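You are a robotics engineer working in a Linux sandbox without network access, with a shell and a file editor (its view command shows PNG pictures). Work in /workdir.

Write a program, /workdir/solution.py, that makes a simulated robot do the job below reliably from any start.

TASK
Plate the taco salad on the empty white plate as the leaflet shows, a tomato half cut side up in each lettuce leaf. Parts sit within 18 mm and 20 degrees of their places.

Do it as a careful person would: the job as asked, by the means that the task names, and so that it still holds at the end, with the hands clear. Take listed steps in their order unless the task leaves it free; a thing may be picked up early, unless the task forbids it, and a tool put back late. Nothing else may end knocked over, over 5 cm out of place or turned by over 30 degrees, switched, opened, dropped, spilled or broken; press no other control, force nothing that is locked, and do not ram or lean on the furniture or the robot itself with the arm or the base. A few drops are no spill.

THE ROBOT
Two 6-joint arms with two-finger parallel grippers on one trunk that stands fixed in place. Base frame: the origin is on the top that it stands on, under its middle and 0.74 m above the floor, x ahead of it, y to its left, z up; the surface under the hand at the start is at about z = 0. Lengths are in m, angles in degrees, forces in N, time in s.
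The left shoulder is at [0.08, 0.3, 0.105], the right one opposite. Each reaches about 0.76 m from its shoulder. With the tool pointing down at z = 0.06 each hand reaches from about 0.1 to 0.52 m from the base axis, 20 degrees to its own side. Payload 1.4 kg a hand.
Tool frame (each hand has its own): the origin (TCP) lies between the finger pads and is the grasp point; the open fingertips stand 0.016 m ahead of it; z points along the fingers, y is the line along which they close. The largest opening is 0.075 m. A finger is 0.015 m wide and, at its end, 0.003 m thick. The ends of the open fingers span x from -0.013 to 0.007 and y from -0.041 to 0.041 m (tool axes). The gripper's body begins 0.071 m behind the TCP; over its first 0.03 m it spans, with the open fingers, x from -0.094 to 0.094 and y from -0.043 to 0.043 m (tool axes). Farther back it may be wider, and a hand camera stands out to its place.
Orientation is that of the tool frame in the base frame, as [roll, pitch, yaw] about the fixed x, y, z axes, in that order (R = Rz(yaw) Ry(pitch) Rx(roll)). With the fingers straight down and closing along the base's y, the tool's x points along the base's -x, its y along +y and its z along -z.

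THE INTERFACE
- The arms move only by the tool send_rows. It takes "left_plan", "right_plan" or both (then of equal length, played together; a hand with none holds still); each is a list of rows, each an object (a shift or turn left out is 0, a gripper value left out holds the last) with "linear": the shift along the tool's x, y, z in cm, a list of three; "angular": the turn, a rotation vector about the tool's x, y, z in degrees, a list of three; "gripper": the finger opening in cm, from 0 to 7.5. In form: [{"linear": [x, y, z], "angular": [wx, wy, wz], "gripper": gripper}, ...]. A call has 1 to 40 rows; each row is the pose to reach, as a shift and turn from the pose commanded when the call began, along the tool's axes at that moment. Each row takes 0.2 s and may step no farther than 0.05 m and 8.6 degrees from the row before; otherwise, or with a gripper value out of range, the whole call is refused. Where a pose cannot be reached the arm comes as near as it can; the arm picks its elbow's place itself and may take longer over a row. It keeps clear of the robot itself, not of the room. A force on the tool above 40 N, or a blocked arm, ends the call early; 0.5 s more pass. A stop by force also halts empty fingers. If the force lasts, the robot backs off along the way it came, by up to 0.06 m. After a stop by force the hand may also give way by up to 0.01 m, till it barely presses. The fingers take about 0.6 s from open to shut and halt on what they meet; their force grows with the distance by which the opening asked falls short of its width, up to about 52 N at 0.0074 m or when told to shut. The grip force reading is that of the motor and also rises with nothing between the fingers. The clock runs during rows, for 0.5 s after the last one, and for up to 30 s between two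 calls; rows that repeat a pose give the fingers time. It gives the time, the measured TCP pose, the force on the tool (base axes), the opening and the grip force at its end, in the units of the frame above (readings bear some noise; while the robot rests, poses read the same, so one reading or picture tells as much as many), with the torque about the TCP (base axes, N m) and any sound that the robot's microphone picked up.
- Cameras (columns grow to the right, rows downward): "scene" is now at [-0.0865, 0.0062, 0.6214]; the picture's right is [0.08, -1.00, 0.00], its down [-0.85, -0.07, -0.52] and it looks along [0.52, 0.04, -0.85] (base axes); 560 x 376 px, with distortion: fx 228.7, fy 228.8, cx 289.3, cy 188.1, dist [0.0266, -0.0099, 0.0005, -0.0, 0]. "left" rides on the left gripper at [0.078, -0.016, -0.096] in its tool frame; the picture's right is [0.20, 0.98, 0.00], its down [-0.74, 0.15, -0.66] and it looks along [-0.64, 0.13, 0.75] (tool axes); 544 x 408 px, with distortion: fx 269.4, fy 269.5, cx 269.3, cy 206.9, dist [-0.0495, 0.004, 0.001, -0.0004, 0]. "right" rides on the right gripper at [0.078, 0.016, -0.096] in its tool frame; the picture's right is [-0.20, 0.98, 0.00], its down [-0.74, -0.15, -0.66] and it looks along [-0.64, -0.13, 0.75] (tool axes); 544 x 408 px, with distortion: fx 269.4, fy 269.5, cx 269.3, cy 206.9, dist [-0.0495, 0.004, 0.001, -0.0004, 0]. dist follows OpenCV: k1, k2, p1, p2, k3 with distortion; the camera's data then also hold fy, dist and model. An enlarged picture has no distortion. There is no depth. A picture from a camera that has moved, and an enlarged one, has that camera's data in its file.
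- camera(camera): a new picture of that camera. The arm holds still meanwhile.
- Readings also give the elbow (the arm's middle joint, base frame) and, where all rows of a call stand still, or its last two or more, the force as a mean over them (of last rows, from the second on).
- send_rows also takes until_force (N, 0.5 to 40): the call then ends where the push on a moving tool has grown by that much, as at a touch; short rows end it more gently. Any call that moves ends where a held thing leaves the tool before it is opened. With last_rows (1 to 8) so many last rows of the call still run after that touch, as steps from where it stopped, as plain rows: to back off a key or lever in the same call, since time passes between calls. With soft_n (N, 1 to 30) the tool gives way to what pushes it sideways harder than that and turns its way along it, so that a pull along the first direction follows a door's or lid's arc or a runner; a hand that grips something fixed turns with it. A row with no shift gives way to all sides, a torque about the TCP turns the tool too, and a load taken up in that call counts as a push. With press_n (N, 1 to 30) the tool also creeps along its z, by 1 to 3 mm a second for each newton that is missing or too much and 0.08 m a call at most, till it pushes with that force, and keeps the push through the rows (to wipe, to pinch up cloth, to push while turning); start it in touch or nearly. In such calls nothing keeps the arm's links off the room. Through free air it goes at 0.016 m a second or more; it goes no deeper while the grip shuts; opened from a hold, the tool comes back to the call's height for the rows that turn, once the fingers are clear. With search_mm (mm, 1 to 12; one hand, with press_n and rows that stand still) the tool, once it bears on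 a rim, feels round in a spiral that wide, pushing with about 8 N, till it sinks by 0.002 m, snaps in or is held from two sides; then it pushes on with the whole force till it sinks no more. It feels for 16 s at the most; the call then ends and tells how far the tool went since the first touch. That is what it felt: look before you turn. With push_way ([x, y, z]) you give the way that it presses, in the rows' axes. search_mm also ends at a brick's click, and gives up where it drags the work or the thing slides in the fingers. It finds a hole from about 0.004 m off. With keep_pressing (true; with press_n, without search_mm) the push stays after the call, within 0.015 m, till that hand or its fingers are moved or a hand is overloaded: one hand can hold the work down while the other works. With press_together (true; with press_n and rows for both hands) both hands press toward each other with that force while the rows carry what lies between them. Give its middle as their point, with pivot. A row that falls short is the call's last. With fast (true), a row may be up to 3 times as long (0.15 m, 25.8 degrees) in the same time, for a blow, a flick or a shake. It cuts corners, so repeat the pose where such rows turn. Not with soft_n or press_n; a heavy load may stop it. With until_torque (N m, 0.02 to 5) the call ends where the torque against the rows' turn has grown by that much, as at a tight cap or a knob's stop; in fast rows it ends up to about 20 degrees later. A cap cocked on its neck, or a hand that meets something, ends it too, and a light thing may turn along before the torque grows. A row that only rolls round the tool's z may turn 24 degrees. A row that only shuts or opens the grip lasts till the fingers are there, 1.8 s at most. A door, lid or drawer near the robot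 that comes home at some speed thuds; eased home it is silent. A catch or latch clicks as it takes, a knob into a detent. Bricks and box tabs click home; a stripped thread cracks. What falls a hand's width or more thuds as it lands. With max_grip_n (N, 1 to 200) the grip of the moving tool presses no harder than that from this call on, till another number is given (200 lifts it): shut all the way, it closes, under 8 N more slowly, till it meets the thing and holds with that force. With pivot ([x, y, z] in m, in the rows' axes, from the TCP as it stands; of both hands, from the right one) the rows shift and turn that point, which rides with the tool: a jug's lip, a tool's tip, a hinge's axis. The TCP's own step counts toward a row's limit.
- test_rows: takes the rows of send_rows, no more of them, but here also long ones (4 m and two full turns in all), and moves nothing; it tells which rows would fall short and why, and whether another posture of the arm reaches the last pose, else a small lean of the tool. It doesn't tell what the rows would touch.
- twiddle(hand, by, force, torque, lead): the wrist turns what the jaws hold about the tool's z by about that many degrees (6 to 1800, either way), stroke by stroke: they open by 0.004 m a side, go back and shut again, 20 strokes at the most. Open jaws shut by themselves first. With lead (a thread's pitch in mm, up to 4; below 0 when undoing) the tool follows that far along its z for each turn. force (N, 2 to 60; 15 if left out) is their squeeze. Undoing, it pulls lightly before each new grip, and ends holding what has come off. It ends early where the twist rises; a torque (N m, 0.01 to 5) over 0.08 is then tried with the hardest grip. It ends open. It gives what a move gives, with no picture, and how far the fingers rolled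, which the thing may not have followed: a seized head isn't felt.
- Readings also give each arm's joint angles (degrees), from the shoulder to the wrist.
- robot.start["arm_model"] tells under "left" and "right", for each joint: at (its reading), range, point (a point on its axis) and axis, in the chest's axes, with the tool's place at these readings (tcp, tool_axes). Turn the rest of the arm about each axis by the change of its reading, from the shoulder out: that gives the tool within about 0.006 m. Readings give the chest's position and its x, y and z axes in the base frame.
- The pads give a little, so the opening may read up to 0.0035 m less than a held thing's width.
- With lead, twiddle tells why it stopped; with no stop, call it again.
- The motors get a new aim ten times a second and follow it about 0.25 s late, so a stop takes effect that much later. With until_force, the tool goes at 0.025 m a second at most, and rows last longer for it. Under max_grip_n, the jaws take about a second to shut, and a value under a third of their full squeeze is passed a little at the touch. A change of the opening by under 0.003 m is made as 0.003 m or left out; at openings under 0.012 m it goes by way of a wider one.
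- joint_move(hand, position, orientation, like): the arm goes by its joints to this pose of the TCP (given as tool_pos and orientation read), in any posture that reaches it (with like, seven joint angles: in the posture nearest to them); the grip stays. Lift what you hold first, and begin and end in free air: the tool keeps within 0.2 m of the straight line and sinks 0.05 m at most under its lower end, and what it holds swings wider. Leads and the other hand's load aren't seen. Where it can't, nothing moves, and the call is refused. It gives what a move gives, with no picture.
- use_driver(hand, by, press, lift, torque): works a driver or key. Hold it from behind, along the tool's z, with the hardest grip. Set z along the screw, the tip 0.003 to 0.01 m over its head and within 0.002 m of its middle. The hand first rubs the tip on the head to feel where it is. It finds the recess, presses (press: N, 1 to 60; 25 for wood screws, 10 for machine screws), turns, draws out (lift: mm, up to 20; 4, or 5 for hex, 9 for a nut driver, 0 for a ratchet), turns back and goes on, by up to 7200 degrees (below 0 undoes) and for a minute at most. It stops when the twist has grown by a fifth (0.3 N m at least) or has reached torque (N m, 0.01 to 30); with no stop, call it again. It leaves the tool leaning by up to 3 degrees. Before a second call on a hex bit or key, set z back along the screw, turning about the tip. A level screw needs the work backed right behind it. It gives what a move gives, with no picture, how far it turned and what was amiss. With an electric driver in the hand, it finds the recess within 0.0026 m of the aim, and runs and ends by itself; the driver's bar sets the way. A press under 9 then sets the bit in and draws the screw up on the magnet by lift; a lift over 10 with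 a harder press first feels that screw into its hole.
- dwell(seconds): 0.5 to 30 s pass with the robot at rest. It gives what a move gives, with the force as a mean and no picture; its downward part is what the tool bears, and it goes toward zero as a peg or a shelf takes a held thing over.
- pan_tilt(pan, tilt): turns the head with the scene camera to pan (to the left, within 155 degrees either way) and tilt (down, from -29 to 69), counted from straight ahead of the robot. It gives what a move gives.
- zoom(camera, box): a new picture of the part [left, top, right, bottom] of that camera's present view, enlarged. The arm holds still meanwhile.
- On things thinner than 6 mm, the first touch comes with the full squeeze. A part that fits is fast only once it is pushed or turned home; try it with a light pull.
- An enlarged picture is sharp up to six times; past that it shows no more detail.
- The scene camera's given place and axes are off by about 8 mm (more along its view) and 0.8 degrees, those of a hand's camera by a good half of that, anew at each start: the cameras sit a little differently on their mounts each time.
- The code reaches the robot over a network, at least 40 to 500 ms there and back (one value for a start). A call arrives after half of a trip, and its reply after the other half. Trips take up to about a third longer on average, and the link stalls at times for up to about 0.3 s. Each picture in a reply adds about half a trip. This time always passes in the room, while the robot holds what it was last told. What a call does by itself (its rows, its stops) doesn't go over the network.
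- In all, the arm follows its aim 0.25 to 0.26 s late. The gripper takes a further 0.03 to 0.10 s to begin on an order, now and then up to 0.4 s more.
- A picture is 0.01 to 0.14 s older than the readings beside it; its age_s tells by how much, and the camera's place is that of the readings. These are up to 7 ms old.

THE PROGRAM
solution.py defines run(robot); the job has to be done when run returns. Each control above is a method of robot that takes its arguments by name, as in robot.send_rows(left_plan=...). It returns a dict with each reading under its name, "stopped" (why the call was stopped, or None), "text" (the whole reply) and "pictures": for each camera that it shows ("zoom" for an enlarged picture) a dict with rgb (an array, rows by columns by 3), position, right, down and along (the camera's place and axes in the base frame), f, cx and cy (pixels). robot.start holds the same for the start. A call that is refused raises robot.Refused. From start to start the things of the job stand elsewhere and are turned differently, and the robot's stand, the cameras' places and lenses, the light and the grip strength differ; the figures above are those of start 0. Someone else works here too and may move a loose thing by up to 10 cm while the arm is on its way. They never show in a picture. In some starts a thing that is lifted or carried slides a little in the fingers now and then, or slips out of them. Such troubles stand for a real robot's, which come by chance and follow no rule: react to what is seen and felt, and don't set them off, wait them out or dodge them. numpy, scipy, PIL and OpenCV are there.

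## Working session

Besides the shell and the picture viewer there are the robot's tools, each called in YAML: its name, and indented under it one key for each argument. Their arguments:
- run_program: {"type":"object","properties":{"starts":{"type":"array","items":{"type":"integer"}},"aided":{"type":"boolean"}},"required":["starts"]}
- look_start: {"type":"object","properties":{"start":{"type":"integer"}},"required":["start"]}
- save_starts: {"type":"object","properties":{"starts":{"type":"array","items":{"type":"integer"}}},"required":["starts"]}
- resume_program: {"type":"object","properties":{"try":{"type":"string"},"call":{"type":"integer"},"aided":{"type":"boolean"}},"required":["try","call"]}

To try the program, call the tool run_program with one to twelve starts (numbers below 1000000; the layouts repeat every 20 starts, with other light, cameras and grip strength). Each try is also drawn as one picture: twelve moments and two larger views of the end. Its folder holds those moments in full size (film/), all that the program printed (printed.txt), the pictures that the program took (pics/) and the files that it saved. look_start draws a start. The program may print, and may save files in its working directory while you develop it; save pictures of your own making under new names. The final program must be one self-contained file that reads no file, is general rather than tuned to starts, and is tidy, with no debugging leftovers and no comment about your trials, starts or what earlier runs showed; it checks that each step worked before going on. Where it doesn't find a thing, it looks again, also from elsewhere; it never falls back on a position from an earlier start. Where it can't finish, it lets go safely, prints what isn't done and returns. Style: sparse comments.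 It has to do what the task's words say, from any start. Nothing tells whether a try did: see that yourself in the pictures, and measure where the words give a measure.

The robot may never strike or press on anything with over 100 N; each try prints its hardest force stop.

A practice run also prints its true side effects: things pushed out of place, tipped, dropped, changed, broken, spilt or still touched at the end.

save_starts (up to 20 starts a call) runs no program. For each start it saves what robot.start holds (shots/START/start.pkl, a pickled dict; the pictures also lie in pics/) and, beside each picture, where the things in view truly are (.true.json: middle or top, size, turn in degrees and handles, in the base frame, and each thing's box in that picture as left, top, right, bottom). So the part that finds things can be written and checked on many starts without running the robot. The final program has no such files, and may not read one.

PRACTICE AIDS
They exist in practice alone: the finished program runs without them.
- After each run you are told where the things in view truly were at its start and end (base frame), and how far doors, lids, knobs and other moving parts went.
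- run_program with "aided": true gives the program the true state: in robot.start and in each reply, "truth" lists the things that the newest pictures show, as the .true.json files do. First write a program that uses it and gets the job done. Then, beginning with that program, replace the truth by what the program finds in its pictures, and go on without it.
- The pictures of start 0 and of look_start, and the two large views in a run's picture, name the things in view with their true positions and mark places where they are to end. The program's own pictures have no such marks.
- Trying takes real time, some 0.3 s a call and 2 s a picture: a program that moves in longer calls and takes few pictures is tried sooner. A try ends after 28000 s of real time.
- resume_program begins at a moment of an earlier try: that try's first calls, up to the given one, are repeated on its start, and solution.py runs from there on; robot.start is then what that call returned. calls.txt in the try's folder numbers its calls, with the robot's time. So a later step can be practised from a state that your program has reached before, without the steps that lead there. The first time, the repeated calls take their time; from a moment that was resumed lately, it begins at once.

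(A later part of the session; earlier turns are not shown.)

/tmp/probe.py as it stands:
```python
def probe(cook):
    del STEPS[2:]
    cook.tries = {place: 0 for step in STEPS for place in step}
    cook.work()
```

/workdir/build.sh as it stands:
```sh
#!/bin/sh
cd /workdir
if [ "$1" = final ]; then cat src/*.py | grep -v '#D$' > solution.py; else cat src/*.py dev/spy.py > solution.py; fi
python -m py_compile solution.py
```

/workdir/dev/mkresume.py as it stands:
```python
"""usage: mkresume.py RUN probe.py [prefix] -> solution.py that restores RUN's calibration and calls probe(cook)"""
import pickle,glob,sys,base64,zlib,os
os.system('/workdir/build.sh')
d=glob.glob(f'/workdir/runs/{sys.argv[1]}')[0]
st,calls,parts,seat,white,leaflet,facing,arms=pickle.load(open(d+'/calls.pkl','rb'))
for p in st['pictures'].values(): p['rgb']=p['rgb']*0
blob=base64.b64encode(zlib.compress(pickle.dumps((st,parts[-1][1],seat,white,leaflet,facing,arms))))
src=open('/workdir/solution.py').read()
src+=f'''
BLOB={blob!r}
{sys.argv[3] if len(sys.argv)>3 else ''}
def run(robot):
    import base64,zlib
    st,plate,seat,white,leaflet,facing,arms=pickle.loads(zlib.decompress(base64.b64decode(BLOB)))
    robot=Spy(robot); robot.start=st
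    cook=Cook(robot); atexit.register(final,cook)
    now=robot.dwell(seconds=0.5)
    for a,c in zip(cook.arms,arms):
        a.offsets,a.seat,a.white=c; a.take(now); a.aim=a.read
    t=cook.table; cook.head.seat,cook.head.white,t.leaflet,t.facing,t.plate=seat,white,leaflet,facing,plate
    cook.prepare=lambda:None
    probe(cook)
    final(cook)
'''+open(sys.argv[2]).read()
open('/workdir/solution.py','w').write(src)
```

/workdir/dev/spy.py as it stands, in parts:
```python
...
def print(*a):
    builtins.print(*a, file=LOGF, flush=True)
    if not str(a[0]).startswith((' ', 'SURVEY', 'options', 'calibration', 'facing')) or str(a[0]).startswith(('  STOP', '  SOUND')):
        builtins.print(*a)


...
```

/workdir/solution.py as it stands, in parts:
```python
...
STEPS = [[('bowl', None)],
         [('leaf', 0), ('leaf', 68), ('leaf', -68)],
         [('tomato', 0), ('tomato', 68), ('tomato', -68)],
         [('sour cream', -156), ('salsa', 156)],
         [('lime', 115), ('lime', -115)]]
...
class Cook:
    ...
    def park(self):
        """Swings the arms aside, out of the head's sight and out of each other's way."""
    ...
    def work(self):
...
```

run_program:
  starts: [321,323,324,326,328,329,330,332,334,335,336,338]

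```text
start 321: the program ran to its end; ended at 922 s after 493 calls; force stops 0; side effects: none; picture: runs/097_start321/film.png
truly, at the start (base frame, m): serving plate middle [0.36, 0.0, 0.012], turned -90.0 degrees; filled tortilla bowl middle [0.417, 0.368, 0.034], turned -163.0 degrees; salsa pot middle [0.209, 0.302, 0.02], turned -145.0 degrees; sour cream pot middle [0.304, 0.259, 0.022], turned 75.0 degrees; lettuce leaf middle [0.2, -0.22, 0.014], turned -49.0 degrees; vine tomato half middle [0.459, -0.405, 0.015], turned 155.0 degrees; lettuce leaf middle [0.35, -0.24, 0.018], turned -91.0 degrees; vine tomato half middle [0.398, -0.381, 0.015], turned -166.0 degrees; lettuce leaf middle [0.487, -0.32, 0.015], turned -81.0 degrees; vine tomato half middle [0.365, -0.325, 0.015], turned -90.0 degrees; lime wedge middle [0.311, -0.355, 0.019], turned -90.0 degrees; lime wedge middle [0.256, -0.355, 0.019], turned -84.0 degrees; prep board middle [0.349, 0.278, 0.004], turned -88.0 degrees; prep board middle [0.35, -0.295, 0.004], turned -90.0 degrees; checked tea towel middle [0.367, 0.535, 0.024], its own corners [[0.404, 0.484, 0.001], [0.246, 0.552, 0.001], [0.293, 0.468, 0.001], [0.553, 0.599, 0.001]], 17% lying open; plating leaflet middle [0.629, -0.004, 0.133], turned -92.0 degrees
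truly, at the end (base frame, m): serving plate middle [0.36, 0.0, 0.012], turned -90.0 degrees; filled tortilla bowl middle [0.363, -0.007, 0.033], turned -89.0 degrees; salsa pot middle [0.275, 0.035, 0.021], turned 106.0 degrees; sour cream pot middle [0.276, -0.037, 0.021], turned -95.0 degrees; lettuce leaf middle [0.392, 0.087, 0.017], turned -22.0 degrees; vine tomato half middle [0.396, 0.087, 0.017], turned -111.0 degrees; lettuce leaf middle [0.453, 0.0, 0.017], turned -89.0 degrees; vine tomato half middle [0.456, -0.001, 0.017], turned -48.0 degrees; lettuce leaf middle [0.396, -0.086, 0.017], turned -158.0 degrees; vine tomato half middle [0.395, -0.087, 0.017], turned -84.0 degrees; lime wedge middle [0.322, 0.081, 0.018], turned 25.0 degrees; lime wedge middle [0.322, -0.084, 0.018], turned 155.0 degrees; checked tea towel middle [0.367, 0.535, 0.024], its own corners [[0.404, 0.484, 0.001], [0.246, 0.552, 0.001], [0.293, 0.468, 0.001], [0.553, 0.599, 0.001]], 17% lying open
The taco salad is plated.

start 323: the program ran to its end; ended at 699 s after 442 calls; force stops 0; side effects: none; picture: runs/097_start323/film.png
truly, at the start (base frame, m): serving plate middle [0.344, 0.111, 0.012], turned -89.0 degrees; filled tortilla bowl middle [0.438, 0.355, 0.034], turned -172.0 degrees; salsa pot middle [0.314, 0.37, 0.022], turned -120.0 degrees; sour cream pot middle [0.212, 0.329, 0.02], turned 1.0 degrees; lettuce leaf middle [0.249, -0.151, 0.018], turned -84.0 degrees; vine tomato half middle [0.469, -0.242, 0.015], turned -73.0 degrees; lettuce leaf middle [0.35, -0.14, 0.018], turned -91.0 degrees; vine tomato half middle [0.262, -0.287, 0.015], turned 65.0 degrees; lettuce leaf middle [0.435, -0.107, 0.018], turned -112.0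 degrees; vine tomato half middle [0.374, -0.309, 0.015], turned -13.0 degrees; lime wedge middle [0.311, -0.255, 0.019], turned -90.0 degrees; lime wedge middle [0.176, -0.094, 0.012], turned 147.0 degrees; prep board middle [0.35, 0.375, 0.004], turned -90.0 degrees; prep board middle [0.35, -0.195, 0.004], turned -90.0 degrees; plating leaflet middle [0.62, 0.096, 0.133], turned -91.0 degrees; checked tea towel middle [0.367, 0.635, 0.024], its own corners [[0.404, 0.584, 0.001], [0.246, 0.652, 0.001], [0.293, 0.568, 0.001], [0.553, 0.699, 0.001]], 17% lying open
truly, at the end (base frame, m): serving plate middle [0.344, 0.111, 0.012], turned -89.0 degrees; filled tortilla bowl middle [0.339, 0.108, 0.033], turned -89.0 degrees; salsa pot middle [0.259, 0.145, 0.021], turned 171.0 degrees; sour cream pot middle [0.261, 0.074, 0.021], turned -110.0 degrees; lettuce leaf middle [0.436, 0.112, 0.017], turned 90.0 degrees; vine tomato half middle [0.378, 0.022, 0.017], turned -45.0 degrees; lettuce leaf middle [0.378, 0.023, 0.017], turned -161.0 degrees; vine tomato half middle [0.378, 0.198, 0.017], turned 136.0 degrees; lettuce leaf middle [0.379, 0.198, 0.017], turned 157.0 degrees; vine tomato half middle [0.439, 0.114, 0.017], turned -19.0 degrees; lime wedge middle [0.303, 0.192, 0.018], turned 27.0 degrees; lime wedge middle [0.307, 0.028, 0.018], turned 156.0 degrees; checked tea towel middle [0.367, 0.635, 0.024], its own corners [[0.404, 0.584, 0.001], [0.246, 0.652, 0.001], [0.293, 0.568, 0.001], [0.553, 0.699, 0.001]], 17% lying open
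The taco salad is plated.

start 324: the program ran to its end; ended at 860 s after 557 calls; force stops 0; side effects: none; picture: runs/097_start324/film.png
truly, at the start (base frame, m): serving plate middle [0.36, 0.1, 0.012], turned -90.0 degrees; filled tortilla bowl middle [0.395, 0.419, 0.034], turned 136.0 degrees; salsa pot middle [0.185, 0.329, 0.015], turned 0.0 degrees; sour cream pot middle [0.266, 0.408, 0.022], turned -33.0 degrees; lettuce leaf middle [0.208, -0.109, 0.014], turned 105.0 degrees; vine tomato half middle [0.384, -0.261, 0.015], turned -121.0 degrees; lettuce leaf middle [0.323, -0.158, 0.018], turned -102.0 degrees; vine tomato half middle [0.291, -0.319, 0.01], turned 32.0 degrees; lettuce leaf middle [0.476, -0.203, 0.018], turned 79.0 degrees; vine tomato half middle [0.473, -0.295, 0.015], turned 159.0 degrees; lime wedge middle [0.311, -0.255, 0.019], turned -90.0 degrees; lime wedge middle [0.256, -0.255, 0.019], turned -84.0 degrees; prep board middle [0.377, 0.362, 0.004], turned -89.0 degrees; prep board middle [0.35, -0.195, 0.004], turned -90.0 degrees; plating leaflet middle [0.625, 0.1, 0.133], turned -90.0 degrees; checked tea towel middle [0.367, 0.635, 0.024], its own corners [[0.404, 0.584, 0.001], [0.246, 0.652, 0.001], [0.293, 0.568, 0.001], [0.553, 0.699, 0.001]], 17% lying open
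truly, at the end (base frame, m): serving plate middle [0.36, 0.1, 0.012], turned -90.0 degrees; filled tortilla bowl middle [0.359, 0.1, 0.033], turned -91.0 degrees; salsa pot middle [0.276, 0.14, 0.021], turned -78.0 degrees; sour cream pot middle [0.276, 0.063, 0.021], turned 158.0 degrees; lettuce leaf middle [0.397, 0.185, 0.017], turned 155.0 degrees; vine tomato half middle [0.393, 0.01, 0.017], turned -89.0 degrees; lettuce leaf middle [0.394, 0.013, 0.017], turned -158.0 degrees; vine tomato half middle [0.46, 0.098, 0.017], turned 130.0 degrees; lettuce leaf middle [0.458, 0.098, 0.017], turned -93.0 degrees; vine tomato half middle [0.397, 0.186, 0.017], turned -61.0 degrees; lime wedge middle [0.321, 0.019, 0.018], turned 151.0 degrees; lime wedge middle [0.323, 0.184, 0.018], turned 22.0 degrees; checked tea towel middle [0.367, 0.635, 0.024], its own corners [[0.404, 0.584, 0.001], [0.246, 0.652, 0.001], [0.293, 0.568, 0.001], [0.553, 0.699, 0.001]], 17% lying open
the salsa is not where it was; looking again
The taco salad is plated.

start 326: the program ran to its end; ended at 902 s after 683 calls; force stops 0; side effects: none; picture: runs/097_start326/film.png
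truly, at the start (base frame, m): serving plate middle [0.36, 0.15, 0.012], turned -90.0 degrees; filled tortilla bowl middle [0.431, 0.492, 0.034], turned 15.0 degrees; salsa pot middle [0.187, 0.357, 0.015], turned -104.0 degrees; sour cream pot middle [0.165, 0.431, 0.015], turned -22.0 degrees; lettuce leaf middle [0.225, -0.055, 0.018], turned 177.0 degrees; vine tomato half middle [0.358, -0.248, 0.015], turned 103.0 degrees; lettuce leaf middle [0.27, -0.129, 0.018], turned -17.0 degrees; vine tomato half middle [0.477, -0.241, 0.015], turned 153.0 degrees; lettuce leaf middle [0.438, -0.052, 0.018], turned -150.0 degrees; vine tomato half middle [0.459, -0.169, 0.015], turned -116.0 degrees; lime wedge middle [0.311, -0.205, 0.019], turned -90.0 degrees; lime wedge middle [0.256, -0.205, 0.019], turned -84.0 degrees; prep board middle [0.372, 0.444, 0.004], turned -86.0 degrees; prep board middle [0.35, -0.145, 0.004], turned -90.0 degrees; plating leaflet middle [0.623, 0.144, 0.133], turned -90.0 degrees; checked tea towel middle [0.367, 0.685, 0.024], its own corners [[0.404, 0.634, 0.001], [0.246, 0.702, 0.001], [0.293, 0.618, 0.001], [0.553, 0.749, 0.001]], 17% lying open
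truly, at the end (base frame, m): serving plate middle [0.36, 0.15, 0.012], turned -90.0 degrees; filled tortilla bowl middle [0.359, 0.152, 0.033], turned -90.0 degrees; salsa pot middle [0.273, 0.185, 0.021], turned -71.0 degrees; sour cream pot middle [0.277, 0.111, 0.021], turned 93.0 degrees; lettuce leaf middle [0.454, 0.15, 0.017], turned 89.0 degrees; vine tomato half middle [0.454, 0.15, 0.017], turned 112.0 degrees; lettuce leaf middle [0.393, 0.237, 0.017], turned -20.0 degrees; vine tomato half middle [0.395, 0.236, 0.017], turned -107.0 degrees; lettuce leaf middle [0.394, 0.063, 0.017], turned 20.0 degrees; vine tomato half middle [0.392, 0.062, 0.017], turned -173.0 degrees; lime wedge middle [0.322, 0.068, 0.018], turned 155.0 degrees; lime wedge middle [0.321, 0.232, 0.018], turned 25.0 degrees; checked tea towel middle [0.367, 0.685, 0.024], its own corners [[0.404, 0.634, 0.001], [0.246, 0.702, 0.001], [0.293, 0.618, 0.001], [0.553, 0.749, 0.001]], 17% lying open
The taco salad is plated.

start 328: the program ran to its end; ended at 746 s after 477 calls; force stops 0; side effects: none; picture: runs/097_start328/film.png
truly, at the start (base frame, m): serving plate middle [0.36, 0.1, 0.012], turned -90.0 degrees; filled tortilla bowl middle [0.436, 0.359, 0.034], turned 9.0 degrees; salsa pot middle [0.325, 0.321, 0.022], turned 89.0 degrees; lettuce leaf middle [0.267, -0.14, 0.018], turned -86.0 degrees; vine tomato half middle [0.257, -0.319, 0.01], turned -175.0 degrees; lettuce leaf middle [0.35, -0.14, 0.018], turned -91.0 degrees; vine tomato half middle [0.309, -0.32, 0.01], turned 62.0 degrees; lettuce leaf middle [0.474, -0.115, 0.018], turned 109.0 degrees; vine tomato half middle [0.471, -0.266, 0.015], turned -54.0 degrees;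 lime wedge middle [0.311, -0.255, 0.019], turned -90.0 degrees; lime wedge middle [0.256, -0.255, 0.019], turned -84.0 degrees; prep board middle [0.366, 0.401, 0.004], turned -80.0 degrees; prep board middle [0.35, -0.195, 0.004], turned -90.0 degrees; plating leaflet middle [0.628, 0.086, 0.133], turned -89.0 degrees; checked tea towel middle [0.367, 0.635, 0.024], its own corners [[0.404, 0.584, 0.001], [0.246, 0.652, 0.001], [0.293, 0.568, 0.001], [0.553, 0.699, 0.001]], 17% lying open
truly, at the end (base frame, m): serving plate middle [0.36, 0.1, 0.012], turned -90.0 degrees; filled tortilla bowl middle [0.359, 0.106, 0.033], turned -92.0 degrees; salsa pot middle [0.276, 0.138, 0.021], turned 49.0 degrees; sour cream pot middle [0.277, 0.061, 0.021], turned 18.0 degrees; lettuce leaf middle [0.455, 0.099, 0.017], turned 88.0 degrees; vine tomato half middle [0.395, 0.185, 0.017], turned 83.0 degrees; lettuce leaf middle [0.394, 0.186, 0.017], turned -23.0 degrees; vine tomato half middle [0.458, 0.099, 0.017], turned 172.0 degrees; lettuce leaf middle [0.394, 0.016, 0.017], turned -160.0 degrees; vine tomato half middle [0.394, 0.016, 0.017], turned 175.0 degrees; lime wedge middle [0.319, 0.018, 0.018], turned 155.0 degrees; lime wedge middle [0.32, 0.186, 0.018], turned 25.0 degrees; checked tea towel middle [0.367, 0.635, 0.024], its own corners [[0.404, 0.584, 0.001], [0.246, 0.652, 0.001], [0.293, 0.568, 0.001], [0.553, 0.699, 0.001]], 17% lying open
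The taco salad is plated.

start 329: the program ran to its end; ended at 796 s after 452 calls; force stops 0; side effects: none; picture: runs/097_start329/film.png
truly, at the start (base frame, m): serving plate middle [0.352, 0.107, 0.012], turned -89.0 degrees; filled tortilla bowl middle [0.386, 0.355, 0.034], turned -163.0 degrees; salsa pot middle [0.203, 0.31, 0.019], turned -92.0 degrees; lettuce leaf middle [0.209, -0.113, 0.015], turned 0.0 degrees; vine tomato half middle [0.463, -0.256, 0.015], turned -76.0 degrees; lettuce leaf middle [0.325, -0.114, 0.018], turned 77.0 degrees; vine tomato half middle [0.485, -0.308, 0.01], turned 95.0 degrees; lettuce leaf middle [0.456, -0.152, 0.018], turned 9.0 degrees; vine tomato half middle [0.366, -0.308, 0.015], turned -75.0 degrees; lime wedge middle [0.311, -0.255, 0.019], turned -90.0 degrees; lime wedge middle [0.256, -0.255, 0.019], turned -84.0 degrees; prep board middle [0.35, 0.375, 0.004], turned -90.0 degrees; prep board middle [0.35, -0.195, 0.004], turned -90.0 degrees; plating leaflet middle [0.629, 0.085, 0.133], turned -88.0 degrees; checked tea towel middle [0.367, 0.635, 0.024], its own corners [[0.404, 0.584, 0.001], [0.246, 0.652, 0.001], [0.293, 0.568, 0.001], [0.553, 0.699, 0.001]], 17% lying open
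truly, at the end (base frame, m): serving plate middle [0.352, 0.107, 0.012], turned -89.0 degrees; filled tortilla bowl middle [0.348, 0.103, 0.033], turned -91.0 degrees; salsa pot middle [0.268, 0.144, 0.021], turned -52.0 degrees; sour cream pot middle [0.269, 0.069, 0.021], turned 162.0 degrees; lettuce leaf middle [0.386, 0.189, 0.017], turned 160.0 degrees; vine tomato half middle [0.386, 0.02, 0.017], turned -165.0 degrees; lettuce leaf middle [0.445, 0.105, 0.017], turned -92.0 degrees; vine tomato half middle [0.445, 0.109, 0.017], turned 130.0 degrees; lettuce leaf middle [0.387, 0.021, 0.017], turned 21.0 degrees; vine tomato half middle [0.387, 0.191, 0.017], turned -97.0 degrees; lime wedge middle [0.315, 0.025, 0.018], turned 154.0 degrees; lime wedge middle [0.311, 0.191, 0.018], turned 25.0 degrees; checked tea towel middle [0.367, 0.635, 0.024], its own corners [[0.404, 0.584, 0.001], [0.246, 0.652, 0.001], [0.293, 0.568, 0.001], [0.553, 0.699, 0.001]], 17% lying open
The taco salad is plated.

start 330: the program ran to its end; ended at 822 s after 507 calls; force stops 0; side effects: none; picture: runs/097_start330/film.png
truly, at the start (base frame, m): serving plate middle [0.36, 0.1, 0.012], turned -90.0 degrees; filled tortilla bowl middle [0.399, 0.455, 0.034], turned 82.0 degrees; salsa pot middle [0.279, 0.343, 0.022], turned 16.0 degrees; sour cream pot middle [0.203, 0.326, 0.015], turned 33.0 degrees; lettuce leaf middle [0.267, -0.14, 0.018], turned -86.0 degrees; vine tomato half middle [0.489, -0.311, 0.008], turned -54.0 degrees; lettuce leaf middle [0.35, -0.14, 0.018], turned -91.0 degrees; vine tomato half middle [0.398, -0.218, 0.015], turned 89.0 degrees; lettuce leaf middle [0.435, -0.114, 0.018], turned -99.0 degrees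; vine tomato half middle [0.352, -0.321, 0.01], turned -108.0 degrees; lime wedge middle [0.311, -0.255, 0.019], turned -90.0 degrees; lime wedge middle [0.172, -0.078, 0.012], turned 29.0 degrees; prep board middle [0.353, 0.396, 0.004], turned -79.0 degrees; prep board middle [0.35, -0.195, 0.004], turned -90.0 degrees; plating leaflet middle [0.625, 0.1, 0.133], turned -90.0 degrees; checked tea towel middle [0.367, 0.635, 0.024], its own corners [[0.404, 0.584, 0.001], [0.246, 0.652, 0.001], [0.293, 0.568, 0.001], [0.553, 0.699, 0.001]], 17% lying open
truly, at the end (base frame, m): serving plate middle [0.36, 0.1, 0.012], turned -90.0 degrees; filled tortilla bowl middle [0.361, 0.101, 0.033], turned -91.0 degrees; salsa pot middle [0.276, 0.134, 0.021], turned -123.0 degrees; sour cream pot middle [0.277, 0.061, 0.021], turned 172.0 degrees; lettuce leaf middle [0.46, 0.098, 0.017], turned 91.0 degrees; vine tomato half middle [0.402, 0.189, 0.017], turned -53.0 degrees; lettuce leaf middle [0.4, 0.187, 0.017], turned -25.0 degrees; vine tomato half middle [0.394, 0.014, 0.017], turned 110.0 degrees; lettuce leaf middle [0.397, 0.014, 0.017], turned -156.0 degrees; vine tomato half middle [0.459, 0.095, 0.017], turned -7.0 degrees; lime wedge middle [0.325, 0.017, 0.018], turned 156.0 degrees; lime wedge middle [0.322, 0.183, 0.018], turned 26.0 degrees; checked tea towel middle [0.367, 0.635, 0.024], its own corners [[0.404, 0.584, 0.001], [0.246, 0.652, 0.001], [0.293, 0.568, 0.001], [0.553, 0.699, 0.001]], 17% lying open; prep board middle [0.353, 0.396, 0.004], turned -79.0 degrees
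the leaf is not where it was; looking again
The taco salad is plated.

start 332: the program ran to its end; ended at 769 s after 466 calls; force stops 0; side effects: none; picture: runs/097_start332/film.png
truly, at the start (base frame, m): serving plate middle [0.344, 0.01, 0.012], turned -92.0 degrees; filled tortilla bowl middle [0.493, 0.336, 0.033], turned 88.0 degrees; salsa pot middle [0.311, 0.32, 0.022], turned -52.0 degrees; sour cream pot middle [0.302, 0.226, 0.022], turned 43.0 degrees; lettuce leaf middle [0.24, -0.22, 0.018], turned 163.0 degrees; vine tomato half middle [0.476, -0.385, 0.015], turned 121.0 degrees; lettuce leaf middle [0.35, -0.24, 0.018], turned -91.0 degrees; vine tomato half middle [0.405, -0.42, 0.01], turned 15.0 degrees; lettuce leaf middle [0.46, -0.207, 0.018], turned 126.0 degrees; vine tomato half middle [0.336, -0.417, 0.011], turned 8.0 degrees; lime wedge middle [0.311, -0.355, 0.019], turned -90.0 degrees; lime wedge middle [0.256, -0.355, 0.019], turned -84.0 degrees; prep board middle [0.354, 0.281, 0.004], turned -92.0 degrees; prep board middle [0.35, -0.295, 0.004], turned -90.0 degrees; checked tea towel middle [0.367, 0.535, 0.024], its own corners [[0.404, 0.484, 0.001], [0.246, 0.552, 0.001], [0.293, 0.468, 0.001], [0.553, 0.599, 0.001]], 17% lying open; plating leaflet middle [0.625, 0.0, 0.133], turned -90.0 degrees
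truly, at the end (base frame, m): serving plate middle [0.344, 0.01, 0.012], turned -92.0 degrees; filled tortilla bowl middle [0.338, 0.008, 0.033], turned -90.0 degrees; salsa pot middle [0.262, 0.047, 0.021], turned 24.0 degrees; sour cream pot middle [0.263, -0.028, 0.021], turned -124.0 degrees; lettuce leaf middle [0.375, 0.098, 0.017], turned -22.0 degrees; vine tomato half middle [0.376, -0.075, 0.017], turned 38.0 degrees; lettuce leaf middle [0.435, 0.015, 0.017], turned -89.0 degrees; vine tomato half middle [0.435, 0.015, 0.017], turned 101.0 degrees; lettuce leaf middle [0.377, -0.075, 0.017], turned 23.0 degrees; vine tomato half middle [0.375, 0.099, 0.017], turned 162.0 degrees; lime wedge middle [0.302, 0.095, 0.018], turned 26.0 degrees; lime wedge middle [0.307, -0.072, 0.018], turned 154.0 degrees; checked tea towel middle [0.367, 0.535, 0.024], its own corners [[0.404, 0.484, 0.001], [0.246, 0.552, 0.001], [0.293, 0.468, 0.001], [0.553, 0.599, 0.001]], 17% lying open
the fingers missed the bowl; looking again
the fingers missed the bowl; looking again
The taco salad is plated.

start 334: the program ran to its end; ended at 596 s after 434 calls; force stops 0; side effects: none; picture: runs/097_start334/film.png
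truly, at the start (base frame, m): serving plate middle [0.39, 0.113, 0.012], turned -138.0 degrees; filled tortilla bowl middle [0.66, 0.354, 0.034], turned -158.0 degrees; salsa pot middle [0.406, 0.377, 0.015], turned 48.0 degrees; sour cream pot middle [0.537, 0.289, 0.022], turned -126.0 degrees; lettuce leaf middle [0.169, 0.037, 0.018], turned 164.0 degrees; vine tomato half middle [0.044, -0.144, 0.01], turned -50.0 degrees; lettuce leaf middle [0.194, -0.087, 0.018], turned 135.0 degrees; vine tomato half middle [0.201, -0.277, 0.01], turned -179.0 degrees; lettuce leaf middle [0.296, -0.136, 0.018], turned -23.0 degrees; vine tomato half middle [0.17, -0.134, 0.015], turned -135.0 degrees; lime wedge middle [0.11, -0.117, 0.019], turned -135.0 degrees; lime wedge middle [0.072, -0.078, 0.019], turned -129.0 degrees; prep board middle [0.606, 0.291, 0.004], turned -142.0 degrees; prep board middle [0.18, -0.103, 0.004], turned -135.0 degrees; plating leaflet middle [0.584, -0.093, 0.133], turned -135.0 degrees; checked tea towel middle [0.78, 0.472, 0.024], its own corners [[0.769, 0.411, 0.001], [0.706, 0.57, 0.001], [0.679, 0.478, 0.001], [0.956, 0.386, 0.001]], 17% lying open
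truly, at the end (base frame, m): serving plate middle [0.366, 0.195, 0.012], turned -138.0 degrees; filled tortilla bowl middle [0.361, 0.191, 0.033], turned -133.0 degrees; salsa pot middle [0.406, 0.377, 0.015], turned 48.0 degrees; sour cream pot middle [0.537, 0.289, 0.022], turned -126.0 degrees; lettuce leaf middle [0.452, 0.231, 0.017], turned 113.0 degrees; vine tomato half middle [0.05, -0.147, 0.011], turned -55.0 degrees; lettuce leaf middle [0.33, 0.108, 0.017], turned -22.0 degrees; vine tomato half middle [0.432, 0.129, 0.017], turned 14.0 degrees; lettuce leaf middle [0.434, 0.132, 0.017], turned -128.0 degrees; vine tomato half middle [0.331, 0.108, 0.017], turned -113.0 degrees; lime wedge middle [0.11, -0.119, 0.019], turned -135.0 degrees; lime wedge middle [0.071, -0.08, 0.019], turned -129.0 degrees; prep board middle [0.18, -0.103, 0.004], turned -135.0 degrees
the fingers missed the bowl; looking again
the left arm finds no way with the tomato; looking again
the fingers missed the tomato; looking again
the left arm finds no way with the tomato; looking again
the right arm finds no way with the tomato; looking again
the fingers missed the tomato; looking again
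Giving up: the right arm is blocked
Not done: tomato at 68 degrees, sour cream at -156 degrees, salsa at 156 degrees, lime at 115 degrees, lime at -115 degrees

start 335: the program ran to its end; ended at 665 s after 447 calls; force stops 0; side effects: none; picture: runs/097_start335/film.png
truly, at the start (base frame, m): serving plate middle [0.36, 0.1, 0.012], turned -90.0 degrees; filled tortilla bowl middle [0.411, 0.341, 0.034], turned -104.0 degrees; salsa pot middle [0.282, 0.414, 0.022], turned 158.0 degrees; lettuce leaf middle [0.204, -0.128, 0.014], turned 42.0 degrees; vine tomato half middle [0.445, -0.225, 0.015], turned -90.0 degrees; lettuce leaf middle [0.311, -0.106, 0.018], turned -51.0 degrees; vine tomato half middle [0.431, -0.317, 0.011], turned 173.0 degrees; lettuce leaf middle [0.463, -0.149, 0.018], turned -28.0 degrees; vine tomato half middle [0.365, -0.225, 0.015], turned -90.0 degrees; lime wedge middle [0.311, -0.255, 0.019], turned -90.0 degrees; lime wedge middle [0.256, -0.255, 0.019], turned -84.0 degrees; prep board middle [0.35, 0.375, 0.004], turned -90.0 degrees; prep board middle [0.35, -0.195, 0.004], turned -90.0 degrees; plating leaflet middle [0.625, 0.1, 0.133], turned -90.0 degrees; checked tea towel middle [0.367, 0.635, 0.024], its own corners [[0.404, 0.584, 0.001], [0.246, 0.652, 0.001], [0.293, 0.568, 0.001], [0.553, 0.699, 0.001]], 17% lying open
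truly, at the end (base frame, m): serving plate middle [0.36, 0.1, 0.012], turned -90.0 degrees; filled tortilla bowl middle [0.362, 0.096, 0.033], turned -88.0 degrees; salsa pot middle [0.274, 0.135, 0.021], turned 124.0 degrees; sour cream pot middle [0.277, 0.061, 0.021], turned 90.0 degrees; lettuce leaf middle [0.4, 0.187, 0.017], turned -19.0 degrees; vine tomato half middle [0.462, 0.099, 0.018], turned -12.0 degrees; lettuce leaf middle [0.396, 0.013, 0.017], turned -160.0 degrees; vine tomato half middle [0.401, 0.186, 0.017], turned -33.0 degrees; lettuce leaf middle [0.459, 0.101, 0.017], turned -89.0 degrees; vine tomato half middle [0.394, 0.012, 0.017], turned -88.0 degrees; lime wedge middle [0.322, 0.017, 0.018], turned 156.0 degrees; lime wedge middle [0.318, 0.185, 0.018], turned 27.0 degrees; checked tea towel middle [0.367, 0.635, 0.024], its own corners [[0.404, 0.584, 0.001], [0.246, 0.652, 0.001], [0.293, 0.568, 0.001], [0.553, 0.699, 0.001]], 17% lying open; prep board middle [0.35, 0.375, 0.004], turned -90.0 degrees
The taco salad is plated.

start 336: the program ran to its end; ended at 651 s after 427 calls; force stops 0; side effects: none; picture: runs/097_start336/film.png
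truly, at the start (base frame, m): serving plate middle [0.338, 0.003, 0.012], turned -88.0 degrees; filled tortilla bowl middle [0.459, 0.319, 0.034], turned 67.0 degrees; salsa pot middle [0.169, 0.222, 0.015], turned -171.0 degrees; sour cream pot middle [0.207, 0.32, 0.019], turned 19.0 degrees; lettuce leaf middle [0.274, -0.236, 0.018], turned -90.0 degrees; vine tomato half middle [0.274, -0.415, 0.01], turned -171.0 degrees; lettuce leaf middle [0.356, -0.242, 0.018], turned -95.0 degrees; vine tomato half middle [0.366, -0.394, 0.015], turned 15.0 degrees; lettuce leaf middle [0.478, -0.339, 0.018], turned -86.0 degrees; vine tomato half middle [0.458, -0.194, 0.015], turned -156.0 degrees; lime wedge middle [0.309, -0.354, 0.019], turned -94.0 degrees; lime wedge middle [0.175, -0.247, 0.012], turned -87.0 degrees; prep board middle [0.35, 0.275, 0.004], turned -90.0 degrees; prep board middle [0.352, -0.296, 0.004], turned -94.0 degrees; checked tea towel middle [0.367, 0.535, 0.024], its own corners [[0.404, 0.484, 0.001], [0.246, 0.552, 0.001], [0.293, 0.468, 0.001], [0.553, 0.599, 0.001]], 17% lying open; plating leaflet middle [0.627, -0.067, 0.133], turned -88.0 degrees
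truly, at the end (base frame, m): serving plate middle [0.338, 0.003, 0.012], turned -88.0 degrees; filled tortilla bowl middle [0.336, 0.004, 0.033], turned -89.0 degrees; salsa pot middle [0.253, 0.038, 0.021], turned 4.0 degrees; sour cream pot middle [0.254, -0.036, 0.021], turned 169.0 degrees; lettuce leaf middle [0.43, 0.004, 0.017], turned -90.0 degrees; vine tomato half middle [0.376, 0.088, 0.017], turned 15.0 degrees; lettuce leaf middle [0.371, -0.084, 0.017], turned -161.0 degrees; vine tomato half middle [0.43, 0.005, 0.017], turned -47.0 degrees; lettuce leaf middle [0.374, 0.091, 0.017], turned -29.0 degrees; vine tomato half middle [0.37, -0.082, 0.017], turned -126.0 degrees; lime wedge middle [0.302, 0.084, 0.018], turned 23.0 degrees; lime wedge middle [0.298, -0.08, 0.018], turned 155.0 degrees; checked tea towel middle [0.367, 0.535, 0.024], its own corners [[0.404, 0.484, 0.001], [0.246, 0.552, 0.001], [0.293, 0.468, 0.001], [0.553, 0.599, 0.001]], 17% lying open
the sour cream slipped; looking again
The taco salad is plated.

start 338: the program ran to its end; ended at 676 s after 429 calls; force stops 0; side effects: none; picture: runs/097_start338/film.png
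truly, at the start (base frame, m): serving plate middle [0.315, 0.097, 0.012], turned -87.0 degrees; filled tortilla bowl middle [0.363, 0.476, 0.034], turned 88.0 degrees; sour cream pot middle [0.28, 0.325, 0.022], turned 93.0 degrees; lettuce leaf middle [0.21, -0.119, 0.016], turned 5.0 degrees; vine tomato half middle [0.474, -0.252, 0.015], turned -10.0 degrees; lettuce leaf middle [0.35, -0.14, 0.018], turned -91.0 degrees; vine tomato half middle [0.426, -0.257, 0.015], turned -81.0 degrees; lettuce leaf middle [0.458, -0.119, 0.018], turned -134.0 degrees; vine tomato half middle [0.365, -0.225, 0.015], turned -90.0 degrees; lime wedge middle [0.311, -0.255, 0.019], turned -90.0 degrees; lime wedge middle [0.256, -0.255, 0.019], turned -84.0 degrees; prep board middle [0.352, 0.402, 0.004], turned -94.0 degrees; prep board middle [0.35, -0.195, 0.004], turned -90.0 degrees; plating leaflet middle [0.629, 0.113, 0.133], turned -90.0 degrees; checked tea towel middle [0.367, 0.635, 0.024], its own corners [[0.404, 0.584, 0.001], [0.246, 0.652, 0.001], [0.293, 0.568, 0.001], [0.553, 0.699, 0.001]], 17% lying open
truly, at the end (base frame, m): serving plate middle [0.315, 0.097, 0.012], turned -87.0 degrees; filled tortilla bowl middle [0.312, 0.095, 0.033], turned -92.0 degrees; salsa pot middle [0.232, 0.135, 0.021], turned 85.0 degrees; sour cream pot middle [0.231, 0.059, 0.021], turned -98.0 degrees; lettuce leaf middle [0.407, 0.098, 0.017], turned 97.0 degrees; vine tomato half middle [0.355, 0.187, 0.018], turned 130.0 degrees; lettuce leaf middle [0.347, 0.012, 0.017], turned -158.0 degrees; vine tomato half middle [0.409, 0.099, 0.017], turned -60.0 degrees; lettuce leaf middle [0.352, 0.183, 0.017], turned -24.0 degrees; vine tomato half middle [0.346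, 0.012, 0.017], turned -70.0 degrees; lime wedge middle [0.278, 0.182, 0.018], turned 23.0 degrees; lime wedge middle [0.276, 0.015, 0.018], turned 152.0 degrees; checked tea towel middle [0.367, 0.635, 0.024], its own corners [[0.404, 0.584, 0.001], [0.246, 0.652, 0.001], [0.293, 0.568, 0.001], [0.553, 0.699, 0.001]], 17% lying open; prep board middle [0.352, 0.402, 0.004], turned -94.0 degrees
The taco salad is plated.
```

View /workdir/runs/097_start334/film.png

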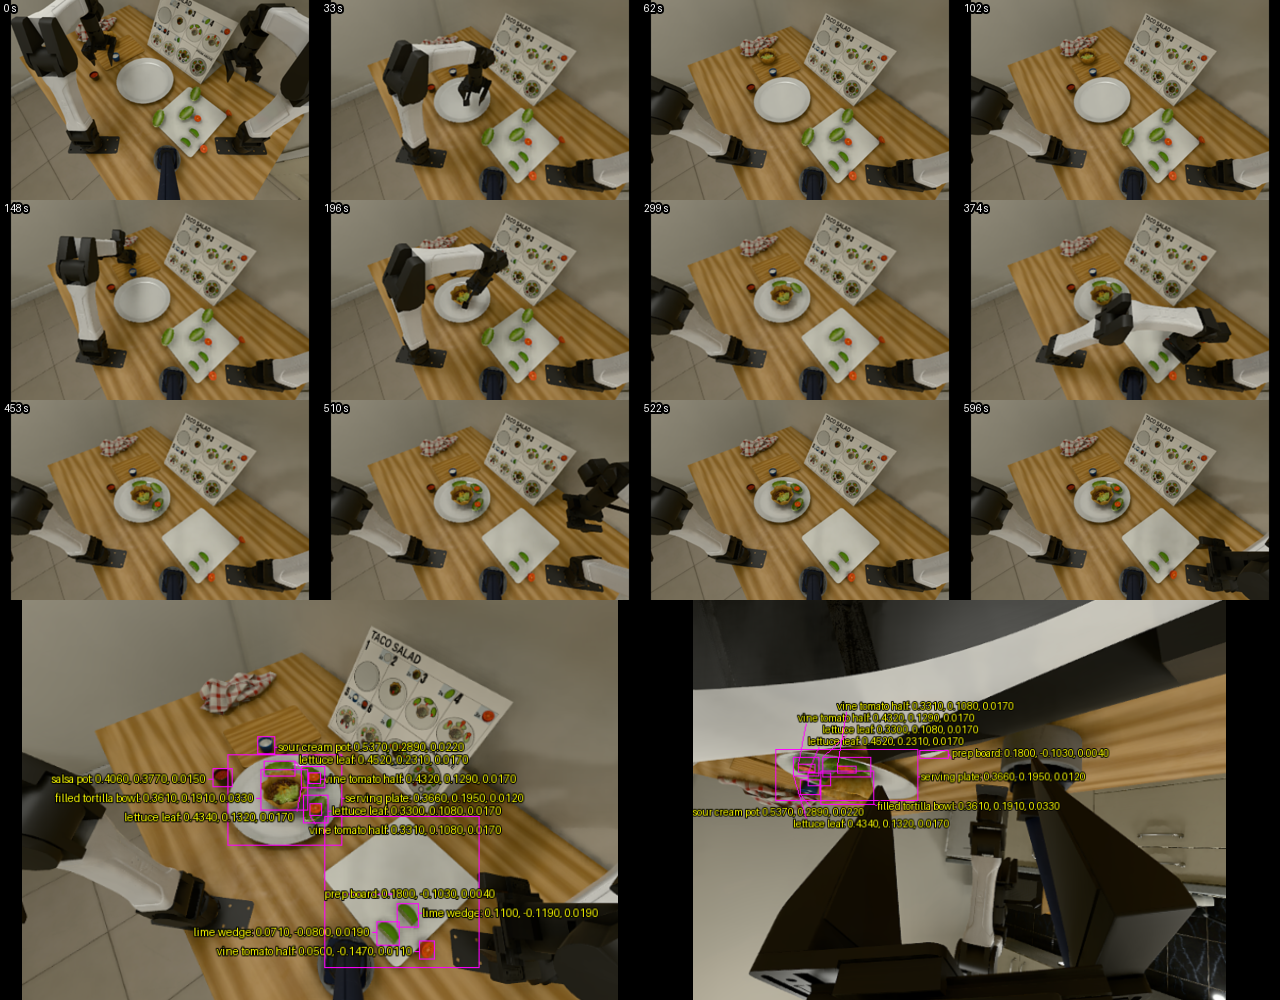

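```bash
cd /workdir/runs/097_start334; awk '$1>=300 {printf "%s:%s:%s ", $1,$2,$4}' calls.txt; echo; ls pics/*.png | sed 's/pics.//' | tail -40 | tr '\n' ' '; ls -d ../*start14 ../*start34 ../*start54 ../*start74 ../*start94 ../*start114 ../*start314 2>/dev/null
```

```text
300:489.2:send_rows 301:490.8:send_rows 302:491.9:dwell 303:493.7:send_rows 304:494.7:send_rows 305:495.5:send_rows 306:497.9:send_rows 307:499.9:send_rows 308:501.1:dwell 309:501.2:camera 310:510.1:send_rows 311:514.5:send_rows 312:514.6:camera 313:514.9:zoom 314:516.1:zoom 315:517.1:test_rows 316:517.3:test_rows 317:517.5:test_rows 318:517.7:test_rows 319:517.9:test_rows 320:518.0:test_rows 321:518.2:test_rows 322:518.4:test_rows 323:518.5:camera 324:518.8:zoom 325:519.9:zoom 326:521.0:test_rows 327:521.2:test_rows 328:521.4:test_rows 329:521.6:test_rows 330:521.8:test_rows 331:521.9:test_rows 332:522.1:test_rows 333:522.2:test_rows 334:522.3:camera 335:522.6:zoom 336:523.8:zoom 337:524.8:test_rows 338:525.0:test_rows 339:525.1:test_rows 340:525.3:test_rows 341:525.5:test_rows 342:534.1:send_rows 343:535.3:send_rows 344:536.4:dwell 345:536.5:zoom 346:537.0:test_rows 347:537.1:test_rows 348:537.3:test_rows 349:537.5:test_rows 350:537.6:test_rows 351:537.8:test_rows 352:538.0:test_rows 353:538.1:test_rows 354:540.9:send_rows 355:542.0:dwell 356:542.1:zoom 357:542.7:test_rows 358:542.9:test_rows 359:543.0:test_rows 360:543.2:test_rows 361:543.3:test_rows 362:545.9:send_rows 363:547.0:dwell 364:547.2:zoom 365:547.6:test_rows 366:549.4:send_rows 367:550.9:send_rows 368:552.0:dwell 369:553.6:send_rows 370:554.8:send_rows 371:556.2:send_rows 372:557.0:send_rows 373:557.8:send_rows 374:558.6:send_rows 375:559.4:send_rows 376:560.4:send_rows 377:561.7:send_rows 378:563.0:send_rows 379:564.3:send_rows 380:565.6:send_rows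 381:566.9:send_rows 382:568.0:send_rows 383:569.2:send_rows 384:570.6:send_rows 385:571.9:send_rows 386:572.7:send_rows 387:573.5:send_rows 388:574.3:send_rows 389:575.1:send_rows 390:575.9:send_rows 391:576.9:send_rows 392:577.7:send_rows 393:579.5:send_rows 394:581.5:send_rows 395:581.7:test_rows 396:581.8:test_rows 397:581.9:test_rows 398:582.0:test_rows 399:584.6:send_rows 400:585.8:send_rows 401:585.9:test_rows 402:586.1:test_rows 403:586.2:test_rows 404:586.3:test_rows 405:586.4:test_rows 406:587.2:send_rows 407:588.1:send_rows 408:588.3:test_rows 409:588.4:test_rows 410:588.5:test_rows 411:588.7:test_rows 412:588.8:test_rows 413:589.6:send_rows 414:590.4:send_rows 415:590.5:test_rows 416:590.7:test_rows 417:590.8:test_rows 418:590.9:test_rows 419:591.0:test_rows 420:591.8:send_rows 421:592.6:send_rows 422:592.7:test_rows 423:592.9:test_rows 424:593.0:test_rows 425:593.1:test_rows 426:593.2:test_rows 427:594.0:send_rows 428:594.9:send_rows 429:595.0:test_rows 430:595.1:test_rows 431:595.2:test_rows 432:595.3:test_rows 433:595.5:test_rows 434:596.3:send_rows 
204_zoom.png 205_zoom.png 209_zoom.png 221_right.png 233_right.png 236_scene.png 237_zoom.png 238_zoom.png 239_zoom.png 243_zoom.png 256_left.png 267_left.png 269_scene.png 270_zoom.png 271_zoom.png 272_zoom.png 281_scene.png 282_zoom.png 283_zoom.png 284_zoom.png 288_zoom.png 316_scene.png 317_zoom.png 318_zoom.png 319_zoom.png 323_zoom.png 336_right.png 346_right.png 350_scene.png 351_zoom.png 352_zoom.png 361_scene.png 362_zoom.png 363_zoom.png 372_scene.png 373_zoom.png 374_zoom.png 383_zoom.png 394_zoom.png 402_zoom.png ../007_start14
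../012_start14
../014_start14
../015_start14
../016_start14
../017_start14
../018_start14
../019_start14
../020_start14
../026_start14
../027_start14
../028_start14
../029_start14
../030_start14
../031_start14
../032_start14
../033_start14
../034_start14
../035_start14
../036_start14
../037_start14
../038_start14
../039_start14
../040_start14
../041_start14
../043_start14
../044_start14
../046_start34
../048_start14
../049_start14
../050_start14
../051_start14
../052_start14
../064_start34
../070_start54
../072_start54
../073_start54
../074_start54
../075_start54
../076_start54
../077_start54
../078_start54
../079_start74
../079_start94
../082_start114
../093_start314
```

```bash
cd /workdir; ./build.sh; for r in 079_start74 079_start94 078_start54; do echo == $r; grep -n "refused\|again\|SHORT\|tomato\|^options" runs/$r/log.txt | cut -c1-190 | awk '/tomato|refused|again|SHORT/' | head -24; done
```

```text
== 079_start74
20:  SHORT []
59:  hover tomato True (0.08 1.00) shift [-0.2  1.3  6.3] z 13.6 tilt 0 | err [-3.9  1.9  7. ] yaw 15 ttilt 0 z 0.015
68:the fingers missed the tomato; looking again
69:  lost tomato [ 165.3 -134.4   22. ] (3.47 1.00)
72:  hover tomato True (0.05 1.00) shift [-2.4 -5.5  5. ] z 12.3 tilt 0 | err [-3.9 -5.9  5.7] yaw 26 ttilt 0 z 0.015
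82:  refused 1.4 24
83:  refused 1.4 21
84:  refused 1.8 11
85:  refused 3.4 10
86:  refused 3.8 7
87:  refused 6.8 15
88:  refused 13.4 22
89:  refused 14.7 37
90:no grasp on the tomato is in reach; looking again
93:  refused 2.0 23
94:  refused 2.0 14
95:  hover tomato True (0.08 1.00) shift [ 1.8 -0.8  2.8] z 1.8 tilt 15 | err [-1.9 -2.1  0.2] yaw 50 ttilt 19 z 0.01
102:the fingers missed the tomato; looking again
105:  refused 5.3 17
106:  refused 5.5 15
107:  refused 9.2 -3
108:  refused 12.2 20
109:  refused 14.8 0
110:  refused 19.3 -5
== 079_start94
8:  SHORT []
22:  SHORT []
52:  hover tomato False (0.94 0.00) shift [0. 0. 0.] z 7.3 tilt 0 | err [-46.8  55.3   0.7] yaw 34 ttilt 0 z 0.015
53:the tomato is not where it was; looking again
56:  hover tomato True (0.03 1.00) shift [-6.1 -1.4  6.2] z 13.7 tilt 0 | err [-6.8 -2.6  7.1] yaw -7 ttilt 0 z 0.015
67:  refused 1.6 21
68:  refused 1.6 19
69:  refused 2.4 15
70:  refused 3.6 11
71:  refused 4.9 3
72:  refused 10.2 16
73:  refused 10.4 16
74:  refused 14.4 34
75:no grasp on the tomato is in reach; looking again
78:  refused 2.1 21
79:  refused 2.1 12
80:  hover tomato True (0.25 1.00) shift [-0.9  2.5  1.6] z 0.7 tilt 0 | err [-1.6 -3.7 -1. ] yaw -79 ttilt 17 z 0.01
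83:the fingers missed the tomato; looking again
86:  refused 3.3 16
87:  hover tomato True (0.17 1.00) shift [-3.5 -0.8  2.9] z 2.1 tilt 0 | err [-4.2 -6.6  1.5] yaw -89 ttilt 13 z 0.009
102:  hover tomato True (0.08 1.00) shift [-5.7  0.6 -1.4] z -1.9 tilt 37 | err [-4.9 -0.9 -2.5] yaw -3 ttilt 38 z 0.01
111:  hover tomato True (0.03 1.00) shift [-4.6  1.4  1.4] z 1.5 tilt 0 | err [-8.2 -1.   1.9] yaw -13 ttilt 0 z 0.008
159:FINAL tries {('tomato', 0): 2.4, ('tomato', -68): 1.4} cpu 57
== 078_start54
```

run_program:
  starts: [334]
  aided: true

```text
start 334: the program ran to its end; ended at 799 s after 521 calls; force stops 0; side effects: none; picture: runs/098_start334/film.png
truly, at the start (base frame, m): serving plate middle [0.39, 0.113, 0.012], turned -138.0 degrees; filled tortilla bowl middle [0.66, 0.354, 0.034], turned -158.0 degrees; salsa pot middle [0.406, 0.377, 0.015], turned 48.0 degrees; sour cream pot middle [0.537, 0.289, 0.022], turned -126.0 degrees; lettuce leaf middle [0.169, 0.037, 0.018], turned 164.0 degrees; vine tomato half middle [0.044, -0.144, 0.01], turned -50.0 degrees; lettuce leaf middle [0.194, -0.087, 0.018], turned 135.0 degrees; vine tomato half middle [0.201, -0.277, 0.01], turned -179.0 degrees; lettuce leaf middle [0.296, -0.136, 0.018], turned -23.0 degrees; vine tomato half middle [0.17, -0.134, 0.015], turned -135.0 degrees; lime wedge middle [0.11, -0.117, 0.019], turned -135.0 degrees; lime wedge middle [0.072, -0.078, 0.019], turned -129.0 degrees; prep board middle [0.606, 0.291, 0.004], turned -142.0 degrees; prep board middle [0.18, -0.103, 0.004], turned -135.0 degrees; plating leaflet middle [0.584, -0.093, 0.133], turned -135.0 degrees; checked tea towel middle [0.78, 0.472, 0.024], its own corners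 [[0.769, 0.411, 0.001], [0.706, 0.57, 0.001], [0.679, 0.478, 0.001], [0.956, 0.386, 0.001]], 17% lying open
truly, at the end (base frame, m): serving plate middle [0.39, 0.113, 0.012], turned -138.0 degrees; filled tortilla bowl middle [0.39, 0.107, 0.033], turned -134.0 degrees; salsa pot middle [0.354, 0.198, 0.021], turned 47.0 degrees; sour cream pot middle [0.306, 0.14, 0.021], turned 143.0 degrees; lettuce leaf middle [0.48, 0.151, 0.017], turned 123.0 degrees; vine tomato half middle [0.463, 0.051, 0.017], turned -58.0 degrees; lettuce leaf middle [0.46, 0.045, 0.017], turned 47.0 degrees; vine tomato half middle [0.478, 0.15, 0.017], turned -62.0 degrees; lettuce leaf middle [0.356, 0.023, 0.017], turned 154.0 degrees; vine tomato half middle [0.357, 0.025, 0.017], turned -93.0 degrees; lime wedge middle [0.418, 0.199, 0.018], turned -19.0 degrees; lime wedge middle [0.304, 0.076, 0.018], turned 111.0 degrees
  STOP 162 stopped in row 1 (right hand): the held thing left the tool; the commanded pose is now the measured one
  STOP 234 stopped in row 1 (right hand): the held thing left the tool; the commanded pose is now the measured one
The taco salad is plated.
FINAL tries {} cpu 76
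SCORE bow6/1 lea7/2 lea7/10 lea6/-3 tom9 tom4 tom5 sou6 sal3 lim3/1 lim6/1
```

```bash
cd /workdir/dev; grep -n "refused\|again\|SHORT\|tomato\|^options\|shut" ../runs/098_start334/log.txt | cut -c1-190 | sed -n 14,50p; cat > probes/one.py <<'E'

def probe(cook):
    global STEPS, VERB
    VERB = 2
    del STEPS[3:]
    try:
        cook.work()
        cook.park()
    except Trouble as t:
        print('gave up', t)
E
python mkresume.py 098_start334 probes/one.py; python -m py_compile ../solution.py && echo ok
```

```text
67:  SHORT []
68:  shut True 0.043 2.0 tilt 12 opening 68 elbow 80
76:options [(4.4, -68, 'r', False), (4.6, -68, 'l', False)]
77:  refused 2.0 10
78:  hover tomato True (0.06 1.00) shift [ 0.2 -3.   1.1] z 8.4 tilt 0 | err [-1.7 -4.2  1.7] yaw -15 ttilt 0 z 0.015
79:  refused 3.1 8
80:  hover tomato True (0.06 1.00) shift [0.3 1.6 0. ] z 8.4 tilt 0 | err [-1.6  0.5  1.8] yaw -20 ttilt 0 z 0.015
81:  shut True 0.0293 1.6 tilt 0 opening 43 elbow 141
90:options [(5.0, 0, 'l', False), (5.5, 68, 'l', False)]
91:  refused 1.3 23
92:  refused 1.3 17
93:  refused 1.8 9
94:  refused 3.6 9
95:  hover tomato True (0.11 1.00) shift [-0.6 -1.3 10.3] z 9.6 tilt 11 | err [-3.  -5.1  8. ] yaw -9 ttilt 18 z 0.01
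96:  refused 5.1 7
97:  refused 10.4 23
98:  refused 10.4 7
99:  refused 13.5 32
100:  hover tomato True (0.12 1.00) shift [0.9 4.3 2.1] z 11.7 tilt 17 | err [-1.5  0.4 10.2] yaw 12 ttilt 18 z 0.01
101:  SHORT ["left hand out of reach, approached as far as the arm can: row 4 (row 4: the arm would meet the robot's body; short by 0.005 m and 1.0 degrees)"]
104:  shut True 0.0285 1.4 tilt 43 opening 52 elbow 90
113:options [(11.7, 68, 'r', True), (21.5, 68, 'r', False)]
114:  hover tomato True (0.10 1.00) shift [-4.2  1.8 -0.3] z 0.9 tilt 38 | err [-5.5  1.2  0.2] yaw 6 ttilt 39 z 0.01
115:  shut True 0.0295 2.0 tilt 8 opening 52 elbow 146
123:options [(5.5, 68, 'l', False), (19.3, 68, 'r', False)]
124:  hover tomato True (0.67 1.00) shift [-9.6  7.4  0.9] z 1.8 tilt 33 | err [-12.8   5.6   0.7] yaw 22 ttilt 38 z 0.01
126:  shut True 0.0288 2.4 tilt 4 opening 48 elbow 105
135:options [(1.5, 156, 'l', False), (2.7, -156, 'l', False)]
137:  shut True 0.0435 5.2 tilt 0 opening 67 elbow 103
144:options [(2.7, -156, 'l', False), (1002.2, -156, 'r', False)]
146:  shut True 0.0435 4.4 tilt 10 opening 67 elbow 54
154:options [(4.4, 115, 'l', False), (4.8, -115, 'l', False)]
156:  shut True 0.041 5.1 tilt 0 opening 64 elbow 65
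164:options [(7.2, -115, 'r', False), (14.2, -115, 'l', False)]
166:  shut True 0.0405 7.1 tilt 20 opening 64 elbow 138
ok
```

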